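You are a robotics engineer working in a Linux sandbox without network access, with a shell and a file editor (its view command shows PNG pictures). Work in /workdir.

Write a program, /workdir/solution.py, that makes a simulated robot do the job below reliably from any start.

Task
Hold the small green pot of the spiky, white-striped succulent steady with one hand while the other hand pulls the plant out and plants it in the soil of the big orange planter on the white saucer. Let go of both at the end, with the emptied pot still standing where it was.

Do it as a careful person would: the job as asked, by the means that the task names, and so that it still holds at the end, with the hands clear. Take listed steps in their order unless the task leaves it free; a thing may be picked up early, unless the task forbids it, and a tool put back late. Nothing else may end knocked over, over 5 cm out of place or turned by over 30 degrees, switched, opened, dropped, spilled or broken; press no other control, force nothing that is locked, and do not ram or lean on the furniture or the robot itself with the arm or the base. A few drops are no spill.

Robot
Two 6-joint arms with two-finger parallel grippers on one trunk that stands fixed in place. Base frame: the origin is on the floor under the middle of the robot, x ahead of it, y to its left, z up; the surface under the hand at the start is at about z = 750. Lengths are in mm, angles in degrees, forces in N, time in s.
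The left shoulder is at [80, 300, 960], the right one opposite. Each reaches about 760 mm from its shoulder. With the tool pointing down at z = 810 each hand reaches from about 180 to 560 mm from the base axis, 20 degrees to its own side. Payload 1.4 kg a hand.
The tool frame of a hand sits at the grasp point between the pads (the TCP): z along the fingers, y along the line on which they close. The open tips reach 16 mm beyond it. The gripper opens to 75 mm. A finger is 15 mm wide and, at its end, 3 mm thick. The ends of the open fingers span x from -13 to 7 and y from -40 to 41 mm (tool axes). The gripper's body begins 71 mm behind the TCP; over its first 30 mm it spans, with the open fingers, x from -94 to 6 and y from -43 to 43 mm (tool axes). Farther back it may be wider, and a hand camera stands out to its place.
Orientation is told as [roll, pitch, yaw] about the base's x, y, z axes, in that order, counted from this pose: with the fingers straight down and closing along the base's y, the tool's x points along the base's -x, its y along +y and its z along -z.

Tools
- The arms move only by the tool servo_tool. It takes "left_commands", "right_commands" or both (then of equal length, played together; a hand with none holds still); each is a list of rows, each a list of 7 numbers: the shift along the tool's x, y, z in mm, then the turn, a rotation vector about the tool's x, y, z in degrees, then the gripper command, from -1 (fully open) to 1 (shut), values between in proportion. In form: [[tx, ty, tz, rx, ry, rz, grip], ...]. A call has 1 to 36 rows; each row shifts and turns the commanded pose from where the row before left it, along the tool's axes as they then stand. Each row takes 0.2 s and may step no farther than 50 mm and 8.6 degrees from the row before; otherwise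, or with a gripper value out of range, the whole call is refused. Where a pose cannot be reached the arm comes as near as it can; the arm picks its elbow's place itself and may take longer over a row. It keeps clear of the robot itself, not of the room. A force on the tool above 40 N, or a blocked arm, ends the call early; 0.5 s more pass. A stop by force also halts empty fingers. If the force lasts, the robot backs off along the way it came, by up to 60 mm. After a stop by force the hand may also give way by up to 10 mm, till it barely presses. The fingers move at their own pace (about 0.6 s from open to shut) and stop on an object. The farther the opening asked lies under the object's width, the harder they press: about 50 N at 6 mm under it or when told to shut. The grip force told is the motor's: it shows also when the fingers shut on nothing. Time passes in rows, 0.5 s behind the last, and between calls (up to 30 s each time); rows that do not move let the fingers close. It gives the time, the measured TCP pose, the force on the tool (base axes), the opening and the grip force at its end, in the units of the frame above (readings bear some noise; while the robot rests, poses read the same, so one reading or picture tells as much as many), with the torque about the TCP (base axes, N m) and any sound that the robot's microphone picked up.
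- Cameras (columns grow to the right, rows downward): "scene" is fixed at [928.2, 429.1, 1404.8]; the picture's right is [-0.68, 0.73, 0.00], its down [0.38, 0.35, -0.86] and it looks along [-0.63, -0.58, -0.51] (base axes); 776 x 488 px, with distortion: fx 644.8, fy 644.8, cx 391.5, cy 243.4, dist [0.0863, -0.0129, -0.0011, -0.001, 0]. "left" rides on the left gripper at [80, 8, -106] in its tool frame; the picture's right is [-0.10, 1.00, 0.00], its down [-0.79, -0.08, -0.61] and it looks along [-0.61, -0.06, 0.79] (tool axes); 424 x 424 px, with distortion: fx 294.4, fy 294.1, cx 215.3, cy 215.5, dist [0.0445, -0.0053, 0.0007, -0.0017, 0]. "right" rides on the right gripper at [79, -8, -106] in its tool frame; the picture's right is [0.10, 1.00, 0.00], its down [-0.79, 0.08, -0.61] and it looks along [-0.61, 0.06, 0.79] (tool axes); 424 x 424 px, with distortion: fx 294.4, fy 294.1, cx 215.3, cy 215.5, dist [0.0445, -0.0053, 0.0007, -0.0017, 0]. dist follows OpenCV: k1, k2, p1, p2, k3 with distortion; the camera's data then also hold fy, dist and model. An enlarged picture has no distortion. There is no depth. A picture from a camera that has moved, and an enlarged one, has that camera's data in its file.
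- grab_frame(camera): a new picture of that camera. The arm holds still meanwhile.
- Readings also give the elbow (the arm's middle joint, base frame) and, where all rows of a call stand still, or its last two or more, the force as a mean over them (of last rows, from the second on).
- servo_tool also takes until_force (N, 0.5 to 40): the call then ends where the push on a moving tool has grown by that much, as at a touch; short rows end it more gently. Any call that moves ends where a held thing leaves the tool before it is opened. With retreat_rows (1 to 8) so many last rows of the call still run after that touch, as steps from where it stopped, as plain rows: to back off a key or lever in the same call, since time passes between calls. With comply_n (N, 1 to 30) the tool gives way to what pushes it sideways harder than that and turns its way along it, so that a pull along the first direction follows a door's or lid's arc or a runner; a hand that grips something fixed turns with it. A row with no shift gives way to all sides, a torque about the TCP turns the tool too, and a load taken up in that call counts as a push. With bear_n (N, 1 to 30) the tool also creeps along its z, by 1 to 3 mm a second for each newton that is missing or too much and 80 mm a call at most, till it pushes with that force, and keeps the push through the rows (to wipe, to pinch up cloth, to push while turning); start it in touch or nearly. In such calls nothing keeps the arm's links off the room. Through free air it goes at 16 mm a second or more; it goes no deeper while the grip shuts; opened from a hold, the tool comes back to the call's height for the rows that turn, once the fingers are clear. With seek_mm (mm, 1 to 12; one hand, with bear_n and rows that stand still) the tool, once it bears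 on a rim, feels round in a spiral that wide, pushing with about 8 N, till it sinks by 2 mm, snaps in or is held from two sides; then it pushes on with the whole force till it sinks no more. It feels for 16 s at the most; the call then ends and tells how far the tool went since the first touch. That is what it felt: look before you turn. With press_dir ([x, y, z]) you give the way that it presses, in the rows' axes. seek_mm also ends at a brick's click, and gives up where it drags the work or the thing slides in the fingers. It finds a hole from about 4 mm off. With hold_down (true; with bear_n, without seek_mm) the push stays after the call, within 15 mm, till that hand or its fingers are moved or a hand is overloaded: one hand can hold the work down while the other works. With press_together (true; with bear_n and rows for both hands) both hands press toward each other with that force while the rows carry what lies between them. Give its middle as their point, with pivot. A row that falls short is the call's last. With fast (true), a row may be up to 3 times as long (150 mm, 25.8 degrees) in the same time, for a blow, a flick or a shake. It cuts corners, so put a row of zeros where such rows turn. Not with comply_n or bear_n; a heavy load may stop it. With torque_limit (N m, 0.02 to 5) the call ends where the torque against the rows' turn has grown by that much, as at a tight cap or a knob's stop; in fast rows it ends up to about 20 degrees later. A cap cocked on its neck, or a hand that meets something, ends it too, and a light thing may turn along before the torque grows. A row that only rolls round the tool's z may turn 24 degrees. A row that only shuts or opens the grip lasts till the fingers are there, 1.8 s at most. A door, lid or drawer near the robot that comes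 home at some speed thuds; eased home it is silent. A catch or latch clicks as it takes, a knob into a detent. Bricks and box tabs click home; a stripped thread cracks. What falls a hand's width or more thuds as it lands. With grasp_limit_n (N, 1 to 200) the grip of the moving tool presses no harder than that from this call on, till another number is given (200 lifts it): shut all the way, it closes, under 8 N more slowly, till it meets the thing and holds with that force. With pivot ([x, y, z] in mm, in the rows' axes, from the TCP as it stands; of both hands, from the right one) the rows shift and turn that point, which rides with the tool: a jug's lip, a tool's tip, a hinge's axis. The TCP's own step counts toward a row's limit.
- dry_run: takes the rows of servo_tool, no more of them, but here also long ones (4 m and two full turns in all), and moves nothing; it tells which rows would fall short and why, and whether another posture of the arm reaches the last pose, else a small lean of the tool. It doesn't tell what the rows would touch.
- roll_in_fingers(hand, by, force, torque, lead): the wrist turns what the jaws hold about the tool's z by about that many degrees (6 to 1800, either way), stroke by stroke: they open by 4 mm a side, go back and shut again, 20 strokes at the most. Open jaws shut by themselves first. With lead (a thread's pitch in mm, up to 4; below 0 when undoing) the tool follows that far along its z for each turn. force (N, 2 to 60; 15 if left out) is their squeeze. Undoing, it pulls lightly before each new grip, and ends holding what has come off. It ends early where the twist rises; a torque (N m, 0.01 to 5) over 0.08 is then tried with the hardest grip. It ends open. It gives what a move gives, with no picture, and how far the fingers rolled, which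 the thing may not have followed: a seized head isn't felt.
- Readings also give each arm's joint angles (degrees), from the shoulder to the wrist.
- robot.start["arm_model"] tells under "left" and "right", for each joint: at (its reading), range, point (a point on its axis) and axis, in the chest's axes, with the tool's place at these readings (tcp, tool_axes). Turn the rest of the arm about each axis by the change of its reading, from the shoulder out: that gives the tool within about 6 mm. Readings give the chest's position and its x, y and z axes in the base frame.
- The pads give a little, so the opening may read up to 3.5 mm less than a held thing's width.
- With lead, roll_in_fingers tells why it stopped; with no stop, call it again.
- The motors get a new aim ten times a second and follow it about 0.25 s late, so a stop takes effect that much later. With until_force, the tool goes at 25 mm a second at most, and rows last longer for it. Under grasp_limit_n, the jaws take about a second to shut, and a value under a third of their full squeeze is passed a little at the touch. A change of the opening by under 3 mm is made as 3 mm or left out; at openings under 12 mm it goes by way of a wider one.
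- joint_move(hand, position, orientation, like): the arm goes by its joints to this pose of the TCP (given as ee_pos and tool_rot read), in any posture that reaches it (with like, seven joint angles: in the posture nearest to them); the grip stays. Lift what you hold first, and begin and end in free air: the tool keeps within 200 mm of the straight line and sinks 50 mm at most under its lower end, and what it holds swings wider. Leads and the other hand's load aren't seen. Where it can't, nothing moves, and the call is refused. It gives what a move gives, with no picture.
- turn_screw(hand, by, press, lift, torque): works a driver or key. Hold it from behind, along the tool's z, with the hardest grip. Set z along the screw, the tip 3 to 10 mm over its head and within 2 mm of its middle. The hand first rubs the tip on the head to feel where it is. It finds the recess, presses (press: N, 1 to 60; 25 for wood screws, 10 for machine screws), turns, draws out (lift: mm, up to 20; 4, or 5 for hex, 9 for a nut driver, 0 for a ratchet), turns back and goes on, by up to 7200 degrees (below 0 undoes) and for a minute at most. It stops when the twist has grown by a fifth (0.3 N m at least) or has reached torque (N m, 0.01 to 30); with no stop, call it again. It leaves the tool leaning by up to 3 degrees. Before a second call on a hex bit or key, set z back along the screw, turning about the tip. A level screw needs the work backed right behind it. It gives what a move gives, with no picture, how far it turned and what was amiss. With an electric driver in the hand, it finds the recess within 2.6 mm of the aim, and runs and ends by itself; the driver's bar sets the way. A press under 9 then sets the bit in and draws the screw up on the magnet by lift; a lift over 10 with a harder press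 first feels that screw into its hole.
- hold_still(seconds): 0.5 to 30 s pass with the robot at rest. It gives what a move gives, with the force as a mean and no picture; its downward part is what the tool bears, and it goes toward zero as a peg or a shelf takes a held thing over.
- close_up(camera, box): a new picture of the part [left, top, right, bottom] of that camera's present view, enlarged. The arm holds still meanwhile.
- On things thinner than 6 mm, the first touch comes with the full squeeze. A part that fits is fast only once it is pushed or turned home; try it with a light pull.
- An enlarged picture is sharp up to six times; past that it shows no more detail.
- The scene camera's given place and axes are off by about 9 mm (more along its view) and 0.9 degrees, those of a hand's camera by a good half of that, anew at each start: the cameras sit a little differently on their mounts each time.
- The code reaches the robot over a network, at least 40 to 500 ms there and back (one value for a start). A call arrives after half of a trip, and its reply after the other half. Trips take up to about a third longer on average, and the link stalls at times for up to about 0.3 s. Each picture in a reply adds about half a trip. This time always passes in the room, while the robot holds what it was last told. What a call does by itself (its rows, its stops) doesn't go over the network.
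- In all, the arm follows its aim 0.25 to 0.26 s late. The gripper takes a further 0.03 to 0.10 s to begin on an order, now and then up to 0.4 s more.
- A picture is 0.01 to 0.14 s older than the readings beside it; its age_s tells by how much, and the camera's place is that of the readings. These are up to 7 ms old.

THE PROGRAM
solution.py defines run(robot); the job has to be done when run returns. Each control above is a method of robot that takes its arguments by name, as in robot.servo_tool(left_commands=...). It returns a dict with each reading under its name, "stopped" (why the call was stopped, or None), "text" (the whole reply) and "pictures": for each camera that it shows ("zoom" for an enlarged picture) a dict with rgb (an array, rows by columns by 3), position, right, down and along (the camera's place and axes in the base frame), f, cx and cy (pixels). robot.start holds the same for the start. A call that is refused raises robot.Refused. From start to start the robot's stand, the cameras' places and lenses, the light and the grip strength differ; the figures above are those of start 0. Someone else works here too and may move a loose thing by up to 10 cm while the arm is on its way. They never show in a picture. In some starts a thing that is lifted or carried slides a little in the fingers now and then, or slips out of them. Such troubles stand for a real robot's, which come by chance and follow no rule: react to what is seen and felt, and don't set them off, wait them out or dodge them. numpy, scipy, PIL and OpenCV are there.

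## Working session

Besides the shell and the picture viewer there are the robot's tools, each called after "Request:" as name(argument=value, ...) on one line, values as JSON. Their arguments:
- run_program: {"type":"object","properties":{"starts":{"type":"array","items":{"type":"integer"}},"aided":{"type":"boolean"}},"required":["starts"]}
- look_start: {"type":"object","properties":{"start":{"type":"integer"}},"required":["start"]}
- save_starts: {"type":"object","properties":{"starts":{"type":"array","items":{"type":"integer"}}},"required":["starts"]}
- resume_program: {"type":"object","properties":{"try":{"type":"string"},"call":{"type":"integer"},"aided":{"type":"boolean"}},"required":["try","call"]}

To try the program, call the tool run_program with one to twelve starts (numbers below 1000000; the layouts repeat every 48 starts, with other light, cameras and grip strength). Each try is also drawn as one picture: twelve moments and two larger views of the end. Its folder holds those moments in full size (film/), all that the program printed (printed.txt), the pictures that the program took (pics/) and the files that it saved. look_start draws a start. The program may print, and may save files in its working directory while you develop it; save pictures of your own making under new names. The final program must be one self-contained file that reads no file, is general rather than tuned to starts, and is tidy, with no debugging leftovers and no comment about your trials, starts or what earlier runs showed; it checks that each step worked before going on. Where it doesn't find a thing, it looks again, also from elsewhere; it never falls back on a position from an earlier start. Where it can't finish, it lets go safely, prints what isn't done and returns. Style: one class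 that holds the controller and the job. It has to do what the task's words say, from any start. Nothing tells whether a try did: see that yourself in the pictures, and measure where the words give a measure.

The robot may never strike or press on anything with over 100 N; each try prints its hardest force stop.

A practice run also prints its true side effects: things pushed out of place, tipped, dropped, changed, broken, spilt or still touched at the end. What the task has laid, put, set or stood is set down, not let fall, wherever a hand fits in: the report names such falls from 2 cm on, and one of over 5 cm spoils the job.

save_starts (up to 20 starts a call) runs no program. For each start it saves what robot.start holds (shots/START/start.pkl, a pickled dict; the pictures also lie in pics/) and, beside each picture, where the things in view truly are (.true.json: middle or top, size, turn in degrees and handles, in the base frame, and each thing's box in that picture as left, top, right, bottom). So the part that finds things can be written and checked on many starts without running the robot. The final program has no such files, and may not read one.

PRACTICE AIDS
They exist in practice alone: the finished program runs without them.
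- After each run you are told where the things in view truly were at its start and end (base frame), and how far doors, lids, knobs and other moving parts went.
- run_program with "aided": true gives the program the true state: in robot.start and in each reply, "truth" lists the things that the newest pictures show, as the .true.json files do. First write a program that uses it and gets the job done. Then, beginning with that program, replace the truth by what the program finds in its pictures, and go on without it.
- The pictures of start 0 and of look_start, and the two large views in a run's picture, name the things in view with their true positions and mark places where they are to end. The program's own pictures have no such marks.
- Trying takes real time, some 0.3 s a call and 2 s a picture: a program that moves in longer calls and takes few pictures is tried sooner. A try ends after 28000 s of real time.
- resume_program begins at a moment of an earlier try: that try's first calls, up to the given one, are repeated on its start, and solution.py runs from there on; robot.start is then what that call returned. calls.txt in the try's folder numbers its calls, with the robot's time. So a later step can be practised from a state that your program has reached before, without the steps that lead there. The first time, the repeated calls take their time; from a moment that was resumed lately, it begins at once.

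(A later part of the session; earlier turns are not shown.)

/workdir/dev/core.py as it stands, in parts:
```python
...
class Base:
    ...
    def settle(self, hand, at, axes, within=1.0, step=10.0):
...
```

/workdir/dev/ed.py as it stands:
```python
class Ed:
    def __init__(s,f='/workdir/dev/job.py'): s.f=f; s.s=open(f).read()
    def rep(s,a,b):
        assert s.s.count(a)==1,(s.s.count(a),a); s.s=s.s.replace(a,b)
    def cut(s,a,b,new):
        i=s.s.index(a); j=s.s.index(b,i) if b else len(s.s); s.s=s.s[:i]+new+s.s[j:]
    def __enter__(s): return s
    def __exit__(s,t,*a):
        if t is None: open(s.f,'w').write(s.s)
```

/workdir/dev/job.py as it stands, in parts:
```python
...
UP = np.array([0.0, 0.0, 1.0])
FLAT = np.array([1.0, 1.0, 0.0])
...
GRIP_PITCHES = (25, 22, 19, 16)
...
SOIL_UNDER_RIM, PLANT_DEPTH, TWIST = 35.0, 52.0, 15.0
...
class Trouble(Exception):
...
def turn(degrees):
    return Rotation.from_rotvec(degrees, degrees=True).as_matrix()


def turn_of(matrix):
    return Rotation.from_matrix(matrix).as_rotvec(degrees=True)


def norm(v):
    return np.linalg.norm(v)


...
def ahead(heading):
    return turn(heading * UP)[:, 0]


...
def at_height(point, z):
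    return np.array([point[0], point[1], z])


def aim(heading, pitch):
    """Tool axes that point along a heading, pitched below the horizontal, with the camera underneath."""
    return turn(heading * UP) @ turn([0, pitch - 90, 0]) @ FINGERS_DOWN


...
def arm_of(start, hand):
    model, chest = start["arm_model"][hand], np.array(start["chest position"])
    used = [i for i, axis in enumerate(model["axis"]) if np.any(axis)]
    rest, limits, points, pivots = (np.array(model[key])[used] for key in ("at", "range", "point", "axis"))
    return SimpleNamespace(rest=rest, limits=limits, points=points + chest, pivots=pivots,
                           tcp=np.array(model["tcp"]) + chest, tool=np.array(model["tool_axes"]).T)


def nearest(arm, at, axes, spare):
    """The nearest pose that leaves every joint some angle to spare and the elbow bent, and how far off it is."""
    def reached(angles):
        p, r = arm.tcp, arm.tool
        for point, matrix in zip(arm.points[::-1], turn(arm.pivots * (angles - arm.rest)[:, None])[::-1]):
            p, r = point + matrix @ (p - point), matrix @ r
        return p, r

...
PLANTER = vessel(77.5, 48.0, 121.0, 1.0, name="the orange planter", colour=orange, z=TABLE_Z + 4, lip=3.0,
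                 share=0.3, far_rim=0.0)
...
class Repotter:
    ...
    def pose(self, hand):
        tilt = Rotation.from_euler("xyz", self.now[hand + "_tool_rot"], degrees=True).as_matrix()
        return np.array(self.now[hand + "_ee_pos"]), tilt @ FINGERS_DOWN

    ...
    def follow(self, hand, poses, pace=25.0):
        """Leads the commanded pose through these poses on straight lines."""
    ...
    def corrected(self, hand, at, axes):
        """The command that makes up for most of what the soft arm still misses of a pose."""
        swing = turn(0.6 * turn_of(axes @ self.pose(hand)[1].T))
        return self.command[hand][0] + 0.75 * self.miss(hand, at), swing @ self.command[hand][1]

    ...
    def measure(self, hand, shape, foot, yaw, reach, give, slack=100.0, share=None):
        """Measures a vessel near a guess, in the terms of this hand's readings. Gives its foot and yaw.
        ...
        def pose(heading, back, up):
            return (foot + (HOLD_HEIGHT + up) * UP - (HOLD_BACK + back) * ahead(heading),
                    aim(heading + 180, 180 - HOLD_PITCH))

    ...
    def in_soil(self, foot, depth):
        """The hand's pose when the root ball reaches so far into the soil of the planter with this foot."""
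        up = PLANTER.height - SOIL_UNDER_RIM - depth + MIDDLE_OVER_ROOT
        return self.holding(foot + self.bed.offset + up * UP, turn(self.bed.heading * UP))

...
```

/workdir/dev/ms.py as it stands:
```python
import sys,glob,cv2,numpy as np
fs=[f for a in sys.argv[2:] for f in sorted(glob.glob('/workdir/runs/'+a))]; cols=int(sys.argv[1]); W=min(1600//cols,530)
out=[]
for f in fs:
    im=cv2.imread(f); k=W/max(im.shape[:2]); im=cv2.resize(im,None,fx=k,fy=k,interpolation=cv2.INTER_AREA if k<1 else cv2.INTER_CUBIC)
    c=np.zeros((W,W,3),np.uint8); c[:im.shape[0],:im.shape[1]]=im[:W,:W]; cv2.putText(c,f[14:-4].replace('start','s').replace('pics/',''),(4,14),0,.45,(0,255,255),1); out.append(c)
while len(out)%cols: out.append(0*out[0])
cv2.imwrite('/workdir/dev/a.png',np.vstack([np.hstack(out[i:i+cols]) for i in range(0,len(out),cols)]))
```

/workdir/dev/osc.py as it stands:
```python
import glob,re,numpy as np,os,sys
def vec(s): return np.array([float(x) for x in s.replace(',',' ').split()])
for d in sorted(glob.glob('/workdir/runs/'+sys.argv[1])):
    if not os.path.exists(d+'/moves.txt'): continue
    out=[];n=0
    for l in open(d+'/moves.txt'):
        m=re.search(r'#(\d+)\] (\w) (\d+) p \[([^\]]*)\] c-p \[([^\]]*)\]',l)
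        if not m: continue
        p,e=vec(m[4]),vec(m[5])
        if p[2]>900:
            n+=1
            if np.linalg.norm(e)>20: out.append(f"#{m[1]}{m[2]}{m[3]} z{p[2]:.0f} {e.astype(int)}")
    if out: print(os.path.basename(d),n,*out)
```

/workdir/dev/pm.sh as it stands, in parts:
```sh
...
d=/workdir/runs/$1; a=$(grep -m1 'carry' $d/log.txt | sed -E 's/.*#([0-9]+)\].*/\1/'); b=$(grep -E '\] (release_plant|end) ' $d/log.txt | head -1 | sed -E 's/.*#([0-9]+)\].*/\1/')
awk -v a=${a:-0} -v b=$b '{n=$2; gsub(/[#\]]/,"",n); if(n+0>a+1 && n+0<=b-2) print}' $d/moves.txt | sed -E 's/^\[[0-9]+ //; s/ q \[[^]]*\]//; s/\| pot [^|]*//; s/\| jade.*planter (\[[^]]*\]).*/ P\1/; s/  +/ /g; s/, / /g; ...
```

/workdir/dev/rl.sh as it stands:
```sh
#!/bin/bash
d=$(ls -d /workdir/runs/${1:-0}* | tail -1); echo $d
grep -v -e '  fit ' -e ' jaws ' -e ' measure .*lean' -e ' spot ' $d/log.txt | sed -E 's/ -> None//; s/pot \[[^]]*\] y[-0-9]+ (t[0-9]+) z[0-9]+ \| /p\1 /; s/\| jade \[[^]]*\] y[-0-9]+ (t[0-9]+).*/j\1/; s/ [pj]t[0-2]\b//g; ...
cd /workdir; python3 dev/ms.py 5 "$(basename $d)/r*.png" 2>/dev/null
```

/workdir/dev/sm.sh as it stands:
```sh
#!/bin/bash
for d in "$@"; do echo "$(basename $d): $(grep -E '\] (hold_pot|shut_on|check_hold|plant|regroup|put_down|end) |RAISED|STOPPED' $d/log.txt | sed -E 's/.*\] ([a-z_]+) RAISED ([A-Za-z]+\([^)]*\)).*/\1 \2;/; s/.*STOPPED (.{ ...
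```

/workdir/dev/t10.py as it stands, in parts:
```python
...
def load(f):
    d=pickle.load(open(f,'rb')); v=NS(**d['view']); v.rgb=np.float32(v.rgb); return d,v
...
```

```bash
cd /workdir/dev; python3 - <<'EOF'
from ed import Ed
with Ed() as e:
    e.rep("np.abs(best.fun).max() < 3 and","np.abs(best.fun).max() < 6 and")
    e.rep('''    """The nearest pose that leaves every joint some angle to spare and the elbow bent, and how far off it is."""''',
          '''    """The nearest pose that leaves every joint some angle to spare and the elbow bent.

    Gives that pose, how far off it is, and the joints' angles there.
    """''')
    e.rep("return reached(best.x), norm(best.fun)\n","return reached(best.x), norm(best.fun), best.x\n")
    e.rep('''def view_of(picture''','''def pacing(arm, at, axes, shift, swing, pace):
    """The share of a straight move for each row. The soft arm swings unless its big joints turn slowly."""
    pieces = int(max(norm(shift) / 15, norm(swing) / 15)) + 1
    shares = np.linspace(0, 1, pieces + 1)
    angles = np.array([nearest(arm, at + s * shift, axes @ turn(s * swing), 1.0)[2][:3] for s in shares])
    rows = np.maximum(np.abs(np.diff(angles, axis=0)).max(1) / JOINT_PACE,
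                      max(norm(shift) / pace, norm(swing) / 6, 0.1) / pieces)
    rows = np.r_[0, np.cumsum(rows)]
    speeds = np.r_[0, 0.5, np.ones(int(rows[-1])), 0.5]
    return np.diff(np.interp(np.cumsum(speeds) / speeds.sum() * rows[-1], rows, shares))


def view_of(picture''')
    e.rep("TRAVEL_Z = 1055.0\n","TRAVEL_Z = 1055.0\nJOINT_PACE = 3.0\n")
    e.rep("(goal, goal_axes), lack = nearest(","(goal, goal_axes), lack, _ = nearest(")
    e.rep('''            count = int(max(norm(goal - at) / pace, norm(swing) / 6)) + 1
            for _ in range(count):
                steps.append(np.r_[axes.T @ (goal - at), swing] / count)
                axes = axes @ turn(swing / count)
''','''            for share in pacing(self.arm[hand], at, axes, goal - at, swing, pace):
                steps.append(np.r_[axes.T @ (goal - at), swing] * share)
                axes = axes @ turn(swing * share)
''')
    e.rep('''    def miss(self, hand, at):''','''    def settle(self, hand):
        """Waits till the arm has stopped swinging."""
        for _ in range(6):
            before = self.pose(hand)[0]
            self.now.update(self.robot.hold_still(seconds=0.5))
            if norm(self.pose(hand)[0] - before) < 1:
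                return

    def miss(self, hand, at):''')
    e.rep('''        held = self.held
        at, hand = self.pose("right")[0], self.lean["right"].T @ self.pose("right")[1]
        match''','''        self.settle("right")
        held = self.held
        at, hand = self.pose("right")[0], self.lean["right"].T @ self.pose("right")[1]
        match''')
    e.rep('''        beside, axes = foot - 80 * ahead(heading) + UP * (PLANTER.height + 78), aim(heading, GRIP_PITCHES[0])
''','''        beside, axes = foot - 80 * ahead(heading) + UP * (PLANTER.height + 62), aim(heading, 35)
''')
    e.cut('''        for _ in range(16):
            now = self.pose''','''    def release_plant''','''        depths = [-np.inf]
        for _ in range(16):
            now = self.pose("right")[0]
            depth = self.in_soil(foot, 0)[0][2] - now[2]
            done = depth > PLANT_DEPTH - 4 or PLANT_DEPTH - 14 < depth < depths[-1] + 2.5
            depths.append(depth)
            if depth < 25:
                with suppress(Trouble):
                    foot, _ = self.measure("right", PLANTER, bed.foot, 0, 0, 0.2, 3, 0.15)
            # Once the soil holds the root ball, a change of place would only tip the plant in the fingers.
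            if depth < 10:
                goal = self.in_soil(foot, 0)[0]
            at, axes = self.corrected("right", at_height(goal, now[2]), bed.lean @ upright)
            low = max(at[2] - np.clip(PLANT_DEPTH - depth, 0, 12), now[2] - 25)
            # An arm that presses down gives way outward too, so its command may lie farther aside.
            aside, most = (at - now) * FLAT, 6 + 0.4 * max(now[2] - low, 0)
            self.follow("right", [
                (at_height(now + aside / max(norm(aside) / most, 1), z), turn(twist * UP) @ axes) for z, twist in zip(
                    np.linspace(at[2], low, 5)[[1, 2, 3, 4, 4]], (TWIST, -TWIST, TWIST, -TWIST, 0))])
            if done:
                return
        raise Trouble("the root ball doesn't go all the way into the soil")

''')
EOF
python3 - <<'EOF'
import sys,pickle,time,glob; sys.path.insert(0,'/workdir/dev')
from job import *
np.set_printoptions(precision=2,suppress=True,linewidth=200)
st=pickle.load(open(glob.glob('/workdir/shots/*/start.pkl')[0],'rb')); arm=arm_of(st,'right')
t=time.time()
for a,ax,b,bx,pace in (((548,-176,995),aim(35,70),(531,-138,985),aim(44,25),25),((633,150,900),aim(40,19),(635,85,1055),aim(40,19),12),((640,-105,870),aim(44,19),(640,-105,868),aim(74,19),25),((640,-105,870),aim(44,19),(640,-105,870),aim(44,19),25)):
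    a,b=np.array(a,float),np.array(b,float); s=pacing(arm,a,ax,b-a,turn_of(ax.T@bx),pace); print(len(s),s.sum(),s*norm(b-a),s.max()*norm(turn_of(ax.T@bx)),time.time()-t)
EOF
cat > /workdir/solution.py <<'EOF'
import sys; sys.path.insert(0,'/workdir/dev')
from wrap import run
EOF
```

```text
32 1.0 [0.42 0.83 0.83 0.83 0.83 0.83 0.83 0.83 0.83 0.83 0.83 0.83 0.83 1.22 1.42 1.42 1.42 1.42 1.42 1.42 1.47 1.85 1.85 1.85 1.85 1.85 1.97 2.22 2.22 2.22 2.22 1.11] 2.3796376868420532 0.2607588768005371
16 1.0 [ 5.6  11.21 11.21 11.21 11.21 11.21 11.21 11.21 11.21 11.21 11.21 11.21 11.21 11.21 11.21  5.6 ] 0.0 0.9611284732818604
12 1.0 [0.14 0.29 0.27 0.2  0.2  0.2  0.14 0.13 0.13 0.13 0.13 0.06] 4.334208813728754 1.088667869567871
2 1.0 [0. 0.] 0.0 1.1567425727844238
```

Request:
run_program(starts=[1111,505,707,303,606,38], aided=true)

```text
start 1111: the program ran to its end; ended at 293 s after 116 calls; force stops 0; side effects: none; picture: runs/066_start1111/film.png
truly, at the start (base frame, mm): zebra haworthia nursery pot middle [610.0, 150.0, 779.0], turned -90.0 degrees; zebra haworthia middle [610.0, 148.0, 806.0], turned -90.0 degrees; terracotta-coloured planter middle [615.0, -99.0, 815.0], turned -90.0 degrees; jade crassula middle [572.0, -51.0, 841.0], turned -90.0 degrees; white saucer middle [610.0, -100.0, 761.0], turned -90.0 degrees; metal scoop middle [795.0, 350.0, 771.0], turned 82.0 degrees
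truly, at the end (base frame, mm): zebra haworthia nursery pot middle [613.0, 148.0, 779.0], turned -88.0 degrees; zebra haworthia middle [625.0, -114.0, 850.0], turned -92.0 degrees; jade crassula middle [568.0, -54.0, 842.0], turned -87.0 degrees; terracotta-coloured planter middle [614.0, -99.0, 815.0], turned -92.0 degrees; white saucer middle [611.0, -100.0, 761.0], turned -91.0 degrees; green echeveria middle [905.0, -131.0, 801.0], turned -89.0 degrees; green echeveria nursery pot middle [909.0, -129.0, 779.0], turned -89.0 degrees
truly, parts that move: plant mister trigger turns from 0 (shut) to 20 (open) degrees: -0 at the start, -0 to -0 on the way, -0 at the end
The succulent stands in the planter and its empty pot where it was.

start 505: the program ran to its end; ended at 268 s after 110 calls; force stops 0; side effects: none; picture: runs/066_start505/film.png
truly, at the start (base frame, mm): zebra haworthia nursery pot middle [610.0, 150.0, 779.0], turned -90.0 degrees; zebra haworthia middle [610.0, 148.0, 806.0], turned -90.0 degrees; terracotta-coloured planter middle [615.0, -99.0, 815.0], turned -90.0 degrees; jade crassula middle [572.0, -51.0, 841.0], turned -90.0 degrees; white saucer middle [610.0, -100.0, 761.0], turned -90.0 degrees; metal scoop middle [795.0, 350.0, 771.0], turned 82.0 degrees
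truly, at the end (base frame, mm): zebra haworthia nursery pot middle [614.0, 150.0, 779.0], turned -87.0 degrees; zebra haworthia middle [627.0, -107.0, 854.0], turned -69.0 degrees; jade crassula middle [570.0, -49.0, 841.0], turned -92.0 degrees; terracotta-coloured planter middle [613.0, -98.0, 815.0], turned -90.0 degrees; white saucer middle [610.0, -100.0, 761.0], turned -90.0 degrees; metal scoop middle [795.0, 350.0, 771.0], turned 82.0 degrees; green echeveria middle [905.0, -131.0, 801.0], turned -89.0 degrees; green echeveria nursery pot middle [909.0, -129.0, 779.0], turned -89.0 degrees
truly, parts that move: plant mister trigger turns from 0 (shut) to 20 (open) degrees: -0 at the start, -0 to -0 on the way, -0 at the end
The succulent stands in the planter and its empty pot where it was.

start 707: the program ran to its end; ended at 282 s after 162 calls; force stops 0; side effects: none; picture: runs/066_start707/film.png
truly, at the start (base frame, mm): zebra haworthia nursery pot middle [610.0, 100.0, 779.0], turned -90.0 degrees; zebra haworthia middle [610.0, 98.0, 806.0], turned -90.0 degrees; jade crassula middle [572.0, -101.0, 841.0], turned -90.0 degrees; terracotta-coloured planter middle [615.0, -149.0, 815.0], turned -90.0 degrees; white saucer middle [610.0, -150.0, 761.0], turned -90.0 degrees; metal scoop middle [795.0, 300.0, 771.0], turned 82.0 degrees
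truly, at the end (base frame, mm): zebra haworthia nursery pot middle [612.0, 104.0, 779.0], turned -106.0 degrees; zebra haworthia middle [683.0, 79.0, 781.0], turned -46.0 degrees; jade crassula middle [572.0, -101.0, 841.0], turned -90.0 degrees; terracotta-coloured planter middle [615.0, -149.0, 815.0], turned -90.0 degrees; potting mix tub middle [875.0, 85.0, 785.0], turned -90.0 degrees; metal scoop middle [795.0, 300.0, 771.0], turned 82.0 degrees; white saucer middle [610.0, -150.0, 761.0], turned -90.0 degrees; spoon middle [872.0, 300.0, 759.0], turned -84.0 degrees; gravel cup middle [965.0, 230.0, 793.0], turned -90.0 degrees; plant mister trigger middle [965.0, 361.0, 930.0], turned to -0.0 degrees (shut 0.0, open 20.0)
truly, parts that move: plant mister trigger turns from 0 (shut) to 20 (open) degrees: -0 at the start, -0 to -0 on the way, -0 at the end
Trying again: the move was stopped in row 5 (right hand): the held thing left the tool.
Trying again: the right hand didn't get hold of the plant.
Trying again: the right hand didn't get hold of the plant.
Trying again: the right hand didn't get hold of the plant.
Not done: moving the plant into the planter, because the right hand didn't get hold of the plant.

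start 303: the program ran to its end; ended at 273 s after 114 calls; force stops 0; side effects: none; picture: runs/066_start303/film.png
truly, at the start (base frame, mm): zebra haworthia nursery pot middle [610.0, 100.0, 779.0], turned -90.0 degrees; zebra haworthia middle [610.0, 98.0, 806.0], turned -90.0 degrees; jade crassula middle [572.0, -101.0, 841.0], turned -90.0 degrees; terracotta-coloured planter middle [615.0, -149.0, 815.0], turned -90.0 degrees; white saucer middle [610.0, -150.0, 761.0], turned -90.0 degrees; metal scoop middle [795.0, 300.0, 771.0], turned 82.0 degrees
truly, at the end (base frame, mm): zebra haworthia nursery pot middle [612.0, 96.0, 779.0], turned -88.0 degrees; zebra haworthia middle [631.0, -165.0, 852.0], turned -69.0 degrees; jade crassula middle [571.0, -101.0, 841.0], turned -91.0 degrees; terracotta-coloured planter middle [614.0, -149.0, 815.0], turned -90.0 degrees; white saucer middle [610.0, -150.0, 761.0], turned -90.0 degrees; metal scoop middle [795.0, 300.0, 771.0], turned 82.0 degrees; dusty empty nursery pot middle [834.0, -408.0, 773.0], turned -82.0 degrees; green echeveria middle [905.0, -181.0, 801.0], turned -89.0 degrees; green echeveria nursery pot middle [909.0, -179.0, 779.0], turned -89.0 degrees
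truly, parts that move: plant mister trigger turns from 0 (shut) to 20 (open) degrees: -0 at the start, -0 to -0 on the way, -0 at the end
The succulent stands in the planter and its empty pot where it was.

start 606: the program ran to its end; ended at 257 s after 117 calls; force stops 0; side effects: none; picture: runs/066_start606/film.png
truly, at the start (base frame, mm): zebra haworthia nursery pot middle [610.0, 150.0, 779.0], turned -90.0 degrees; zebra haworthia middle [610.0, 148.0, 806.0], turned -90.0 degrees; terracotta-coloured planter middle [615.0, -99.0, 815.0], turned -90.0 degrees; jade crassula middle [572.0, -51.0, 841.0], turned -90.0 degrees; white saucer middle [610.0, -100.0, 761.0], turned -90.0 degrees; metal scoop middle [795.0, 350.0, 771.0], turned 82.0 degrees
truly, at the end (base frame, mm): zebra haworthia nursery pot middle [615.0, 147.0, 779.0], turned -88.0 degrees; zebra haworthia middle [631.0, -121.0, 853.0], turned -71.0 degrees; jade crassula middle [573.0, -51.0, 841.0], turned -92.0 degrees; terracotta-coloured planter middle [615.0, -100.0, 815.0], turned -90.0 degrees; white saucer middle [610.0, -100.0, 761.0], turned -90.0 degrees; metal scoop middle [795.0, 350.0, 771.0], turned 82.0 degrees; green echeveria middle [905.0, -131.0, 801.0], turned -89.0 degrees; green echeveria nursery pot middle [909.0, -129.0, 779.0], turned -89.0 degrees
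truly, parts that move: plant mister trigger turns from 0 (shut) to 20 (open) degrees: -0 at the start, -0 to -0 on the way, -0 at the end
The succulent stands in the planter and its empty pot where it was.

start 38: the program ran to its end; ended at 293 s after 117 calls; force stops 0; side effects: none; picture: runs/066_start38/film.png
truly, at the start (base frame, mm): zebra haworthia nursery pot middle [610.0, 100.0, 779.0], turned -90.0 degrees; zebra haworthia middle [610.0, 98.0, 806.0], turned -90.0 degrees; jade crassula middle [572.0, -101.0, 841.0], turned -90.0 degrees; terracotta-coloured planter middle [615.0, -149.0, 815.0], turned -90.0 degrees; white saucer middle [610.0, -150.0, 761.0], turned -90.0 degrees; metal scoop middle [795.0, 300.0, 771.0], turned 82.0 degrees
truly, at the end (base frame, mm): zebra haworthia nursery pot middle [607.0, 96.0, 779.0], turned -88.0 degrees; zebra haworthia middle [630.0, -164.0, 851.0], turned -66.0 degrees; jade crassula middle [571.0, -99.0, 841.0], turned -93.0 degrees; terracotta-coloured planter middle [613.0, -148.0, 815.0], turned -90.0 degrees; white saucer middle [610.0, -150.0, 761.0], turned -90.0 degrees; metal scoop middle [795.0, 300.0, 771.0], turned 82.0 degrees; green echeveria nursery pot middle [909.0, -179.0, 779.0], turned -89.0 degrees
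truly, parts that move: plant mister trigger turns from 0 (shut) to 20 (open) degrees: -0 at the start, -0 to -0 on the way, -0 at the end
The succulent stands in the planter and its empty pot where it was.
```

```bash
cd /workdir; bash dev/sm.sh runs/066*; python3 dev/ps.py '066*'; python3 dev/osc.py '066*'; bash dev/rl.sh 066_start707; grep -E '#(6[0-9]|7[0-9]|8[0-9]|9[0-9])\]' runs/066_start707/moves.txt | sed -E 's/ rot \[[^]]*\] F \[[^]]*\] q \[[^]]*\]//; s/\| jade.*//; s/  +/ /g' | cut -c1-200
```

```text
066_start1111: hold_pot 75.00 t0 z753; shut_on 57.20 19 t1 z753; check_hold 57.20 19 t3 z965; measure Trouble("the right hand doesn't see the orange planter"); measure Trouble("the right hand doesn't see the orange planter"); plant 57.20 19 t3 z788 jt3; end t3 z795 jt3; 
066_start303: hold_pot 75.00 t0 z753; shut_on 56.40 25 t1 z752; check_hold 56.40 25 t2 z950; plant 56.30 25 t4 z788; end t4 z795; 
066_start38: hold_pot 74.50 t0 z755; shut_on 56.40 25 t3 z752; check_hold 56.40 25 t3 z951; plant 54.70 25 t4 z786; end t5 z795; 
066_start505: hold_pot 75.00 t0 z753; shut_on 57.30 19 t1 z753; check_hold 57.10 19 t1 z973; measure Trouble("the right hand doesn't see the orange planter"); measure Trouble("the right hand doesn't see the orange planter"); plant 57.10 19 t3 z790; end t4 z797; 
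066_start606: hold_pot 74.60 t0 z756; shut_on 55.80 19 t4 z752; check_hold 55.70 19 t4 z950; measure Trouble("the right hand doesn't see the orange planter"); measure Trouble("the right hand doesn't see the orange planter"); plant 55.30 19 t4 z788; end t7 z795; 
066_start707: hold_pot 74.80 t3 z755 pt3; shut_on 58.10 25 t3 z753; STOP stopped in row 5 (right hand): the held thing left; pull_out Trouble('the move was stopped in row 5 (right hand); regroup 75.00 t55 z787 pt3; shut_on Trouble("the right hand didn't get hold of the plant"); regroup 75.00 t68 z791; shut_on Trouble("the right hand didn't get hold of the plant"); regroup 74.90 t68 z792; shut_on Trouble("the right hand didn't get hold of the plant"); regroup 74.60 t68 z792; shut_on Trouble("the right hand didn't get hold of the plant"); regroup 75.00 t68 z792; end t84 z731; 
066_s1111 t 2 2 2 2 3 3 3 3 3 | end t3 z795 zmin 788 f/s/u -1 -3 +1 w 57.2>57.2 dz 61 off [  4 -15] [ 11 -15] P [-2  1]
066_s303 t 2 2 2 2 2 3 4 4 | end t4 z795 zmin 788 f/s/u +1 -3 -0 w 56.4>56.3 dz 87 off [ 11 -18] [ 17 -16] P [-1  0]
066_s38 t 2 2 2 3 3 3 4 4 | end t5 z795 zmin 786 f/s/u -0 -2 -0 w 56.4>54.7 dz 84 off [ 15 -18] [ 17 -16] P [-2  1]
066_s505 t 2 1 1 2 2 2 3 3 | end t4 z797 zmin 790 f/s/u +0 -1 +1 w 57.1>57.1 dz 70 off [ 8 -9] [14 -9] P [-2  1]
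066_s606 t 3 3 3 3 3 3 3 4 | end t7 z795 zmin 788 f/s/u -0 -3 +1 w 55.6>55.2 dz 79 off [ 12 -24] [ 16 -21] P [ 0 -1]
066_start1111 19 #67r21 z1033 [ 2  0 21] #72r23 z1031 [ 3  0 23]
066_start303 24 #66r5 z903 [ 5  8 40] #67r4 z909 [ 5  9 42]
066_start38 25 #64r5 z901 [ 3  3 20] #65r3 z905 [ 3  2 24]
066_start606 21 #75r4 z900 [ 3  7 38] #76r16 z1034 [ 0 -2 21]
066_start707 21 #138r17 z966 [ 0  5 33]
/workdir/runs/066_start707
[0 #0] start plant [610 98 806] y-90 t0 z753
[3 #4] find_fingers left [-3.5 0.7 5.4] 
[6 #8] find_fingers right [1.1 2.6 1.2] 
[32 #24] survey_planter [623.6 -152. 736.8] [9.5 -10.3 -0. ] 54.71 plant [610 98 806] y-90 t0 z753
[70 #44] hold_pot 74.80 pt3 plant [610 97 809] y-89 t3 z755
[104 #67] shut_on 58.10 25 [-3.6 -0. -6.5] R[-0.4 0.5 -0.8] plant [628 113 808] y-86 t3 z753
[120 #75] STOPPED stopped in row 5 (right hand): the held thing left the tool; the commanded pose is now the measured one
[120 #75] pull_out RAISED Trouble('the move was stopped in row 5 (right hand): the held thing left the tool') pt3 plant [631 136 848] y-92 t55 z787
[125 #78] regroup 75.00 pt3 plant [631 137 848] y-93 t55 z787
[156 #97] shut_on RAISED Trouble("the right hand didn't get hold of the plant") plant [644 137 841] y-121 t67 z789
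[162 #99] regroup 75.00 plant [645 135 843] y-119 t68 z791
[192 #117] shut_on RAISED Trouble("the right hand didn't get hold of the plant") plant [649 130 842] y-129 t69 z792
[198 #119] regroup 74.90 plant [648 131 842] y-134 t68 z792
[226 #136] shut_on RAISED Trouble("the right hand didn't get hold of the plant") plant [650 129 841] y-133 t68 z792
[232 #138] regroup 74.60 plant [650 130 842] y-135 t68 z792
[265 #157] shut_on RAISED Trouble("the right hand didn't get hold of the plant") plant [651 129 842] y-135 t68 z792
[271 #159] regroup 75.00 plant [650 129 842] y-136 t68 z792
[282 #162] release_pot 75.00 plant [683 79 781] y-46 t84 z731
[282 #162] end plant [683 79 781] y-46 t84 z731
[95 #60] r 2 p [627.1 104. 814.3] c-p [12.2 0.1 4.4] w 74.9 | pot [624, 111, 780] y-87 t3 z749 | plant [624, 112, 809] y-88 t5 z753 
[96 #61] r 2 p [627.6 104. 814.6] c-p [13.7 -0.8 5.5] w 74.9 | pot [624, 111, 780] y-87 t3 z749 | plant [624, 112, 809] y-88 t5 z753 
[98 #62] r 2 p [628.4 104.7 814.9] c-p [14.5 -2.3 6.4] w 74.9 | pot [625, 112, 781] y-87 t4 z749 | plant [625, 113, 809] y-87 t6 z753 
[99 #63] r 2 p [628.6 104.5 814.5] c-p [15.3 -3.5 7.8] w 75.0 | pot [625, 112, 781] y-87 t4 z749 | plant [625, 113, 809] y-87 t6 z753 
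[100 #64] r 2 p [628.7 104.5 814.4] c-p [16.1 -4.7 9.2] w 75.0 | pot [625, 112, 781] y-87 t4 z749 | plant [625, 113, 809] y-87 t6 z753 
[101 #65] r 2 p [628.9 104.7 814.5] c-p [16.7 -6.1 10.5] w 75.0 | pot [625, 112, 781] y-87 t4 z749 | plant [625, 113, 809] y-87 t6 z753 
[102 #66] r 2 p [629.1 104.7 814.3] c-p [17.4 -7.3 12. ] w 75.0 | pot [626, 112, 781] y-87 t4 z749 | plant [625, 113, 809] y-87 t6 z753 
[104 #67] r 1 p [627.2 108. 815.3] c-p [ 19.3 -10.6 11. ] w 58.1 | pot [627, 113, 779] y-86 t1 z750 | plant [628, 113, 808] y-86 t3 z753 
[106 #68] r 5 p [627.1 107.8 815.6] c-p [ 19.4 -10.4 25.7] w 57.9 | pot [627, 113, 779] y-86 t1 z750 | plant [628, 113, 808] y-86 t3 z753 
[108 #69] r 5 p [623.9 104.3 817.6] c-p [22.5 -6.9 38.7] w 57.3 | pot [626, 110, 780] y-87 t1 z750 | plant [626, 110, 809] y-87 t3 z754 
[109 #70] r 5 p [622.9 103.1 819.8] c-p [24.8 -3.8 51.5] w 57.2 | pot [624, 108, 782] y-87 t1 z752 | plant [625, 108, 811] y-87 t4 z756 
[111 #71] r 5 p [622.5 101.6 825.4] c-p [27.2 0.5 60.9] w 57.1 | pot [624, 106, 785] y-87 t2 z755 | plant [624, 107, 816] y-87 t4 z760 
[114 #72] r 5 p [622.6 102.8 831.8] c-p [29.4 3.3 69.5] w 54.0 | pot [625, 107, 786] y-88 t3 z755 | plant [624, 108, 822] y-90 t6 z765 
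[115 #73] r 5 p [623.1 102.9 834.1] c-p [31.1 6.2 82.2] w 53.3 | pot [625, 107, 787] y-88 t3 z756 | plant [625, 108, 824] y-91 t6 z767 
[118 #74] r 5 p [628.2 105.5 849.6] c-p [27.9 6.5 81.7] w 51.7 | pot [625, 108, 788] y-88 t2 z758 | plant [627, 112, 836] y-90 t10 z776 
[120 #75] r 5 p [651.1 116.9 935.3] c-p [0. 0. 0.] w 19.8 | pot [619, 102, 786] y-89 t3 z756 | plant [631, 136, 848] y-92 t55 z787 
[121 #76] r 1 p [651.1 116.5 936.1] c-p [ 0. 0.4 -0.8] w 0.0 | pot [619, 102, 786] y-89 t3 z755 | plant [631, 136, 848] y-92 t55 z787 
[122 #77] r 1 p [654.3 111.9 936. ] c-p [-3.2 5. -0.7] w 75.0 | pot [619, 104, 786] y-89 t3 z755 | plant [631, 138, 848] y-93 t55 z787 
[125 #78] r 8 p [654. 114.1 994.3] c-p [-2.9 2.8 5.7] w 75.0 | pot [619, 104, 786] y-89 t3 z755 | plant [631, 137, 848] y-93 t55 z787 
[127 #79] l 5 p [619.6 124.7 790.3] c-p [ 0.8 -0.6 -5.6] w 46.5 | pot [619, 104, 780] y-89 t2 z750 | plant [631, 137, 842] y-92 t55 z781 
[132 #80] r 20 p [ 506.3 8.4 1051.6] c-p [-3.6 0.2 3.4] w 75.0 | pot [619, 104, 780] y-89 t2 z750 | plant [631, 137, 842] y-92 t55 z781 
[135 #81] r 10 p [537.7 39.3 895.1] c-p [ 3.3 1.5 -2.1] w 75.0 | pot [619, 104, 780] y-89 t2 z750 | plant [631, 137, 842] y-92 t55 z781 
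[140 #85] r 6 p [585.3 66.1 830.9] c-p [ 0.8 -1.9 -7.9] w 75.0 | pot [619, 104, 780] y-89 t2 z750 | plant [631, 137, 842] y-92 t55 z781 
[141 #86] r 2 p [585.9 65.4 825.6] c-p [ 1.1 -2.4 -8.6] w 75.0 | pot [619, 104, 780] y-89 t2 z750 | plant [631, 137, 842] y-92 t55 z781 
[145 #89] r 6 p [612.5 85.1 825.2] c-p [-0.1 0.8 -6.4] w 75.0 | pot [619, 104, 780] y-89 t2 z750 | plant [631, 137, 842] y-92 t55 z781 
[146 #90] r 2 p [612.5 85.7 820.7] c-p [-0.4 0.6 -6.7] w 75.0 | pot [619, 104, 780] y-89 t2 z750 | plant [631, 137, 842] y-92 t55 z781 
[150 #93] r 10 p [638.9 110.6 825.4] c-p [-0.6 1. -7.2] w 75.0 | pot [620, 104, 780] y-89 t2 z750 | plant [634, 139, 843] y-94 t58 z782 
[152 #94] r 2 p [638.2 110.8 823.2] c-p [ -0.5 1.6 -10.4] w 75.0 | pot [620, 104, 780] y-89 t2 z750 | plant [634, 139, 843] y-94 t58 z782 
[153 #95] r 2 p [638.5 111.7 820.5] c-p [ -1.1 1.1 -11.4] w 75.0 | pot [620, 104, 780] y-89 t2 z750 | plant [635, 139, 843] y-94 t58 z782 
[154 #96] r 2 p [638.5 111.8 820.2] c-p [ -1.1 1.1 -12.8] w 75.0 | pot [620, 104, 780] y-89 t2 z750 | plant [635, 139, 843] y-94 t58 z782 
[156 #97] r 1 p [639. 116.3 820.6] c-p [ -1.6 -3.4 -13.2] w 43.0 | pot [621, 105, 779] y-88 t1 z750 | plant [644, 137, 841] y-121 t67 z789 
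[157 #98] r 1 p [638.3 114.7 817.5] c-p [ -0.9 -1.8 -10.1] w 75.0 | pot [621, 105, 779] y-88 t1 z750 | plant [645, 137, 841] y-118 t68 z789 
[162 #99] r 17 p [634. 112.3 995.7] c-p [ 1.9 -0.4 3.7] w 75.0 | pot [621, 103, 782] y-88 t2 z752 | plant [645, 135, 843] y-119 t68 z791 
```

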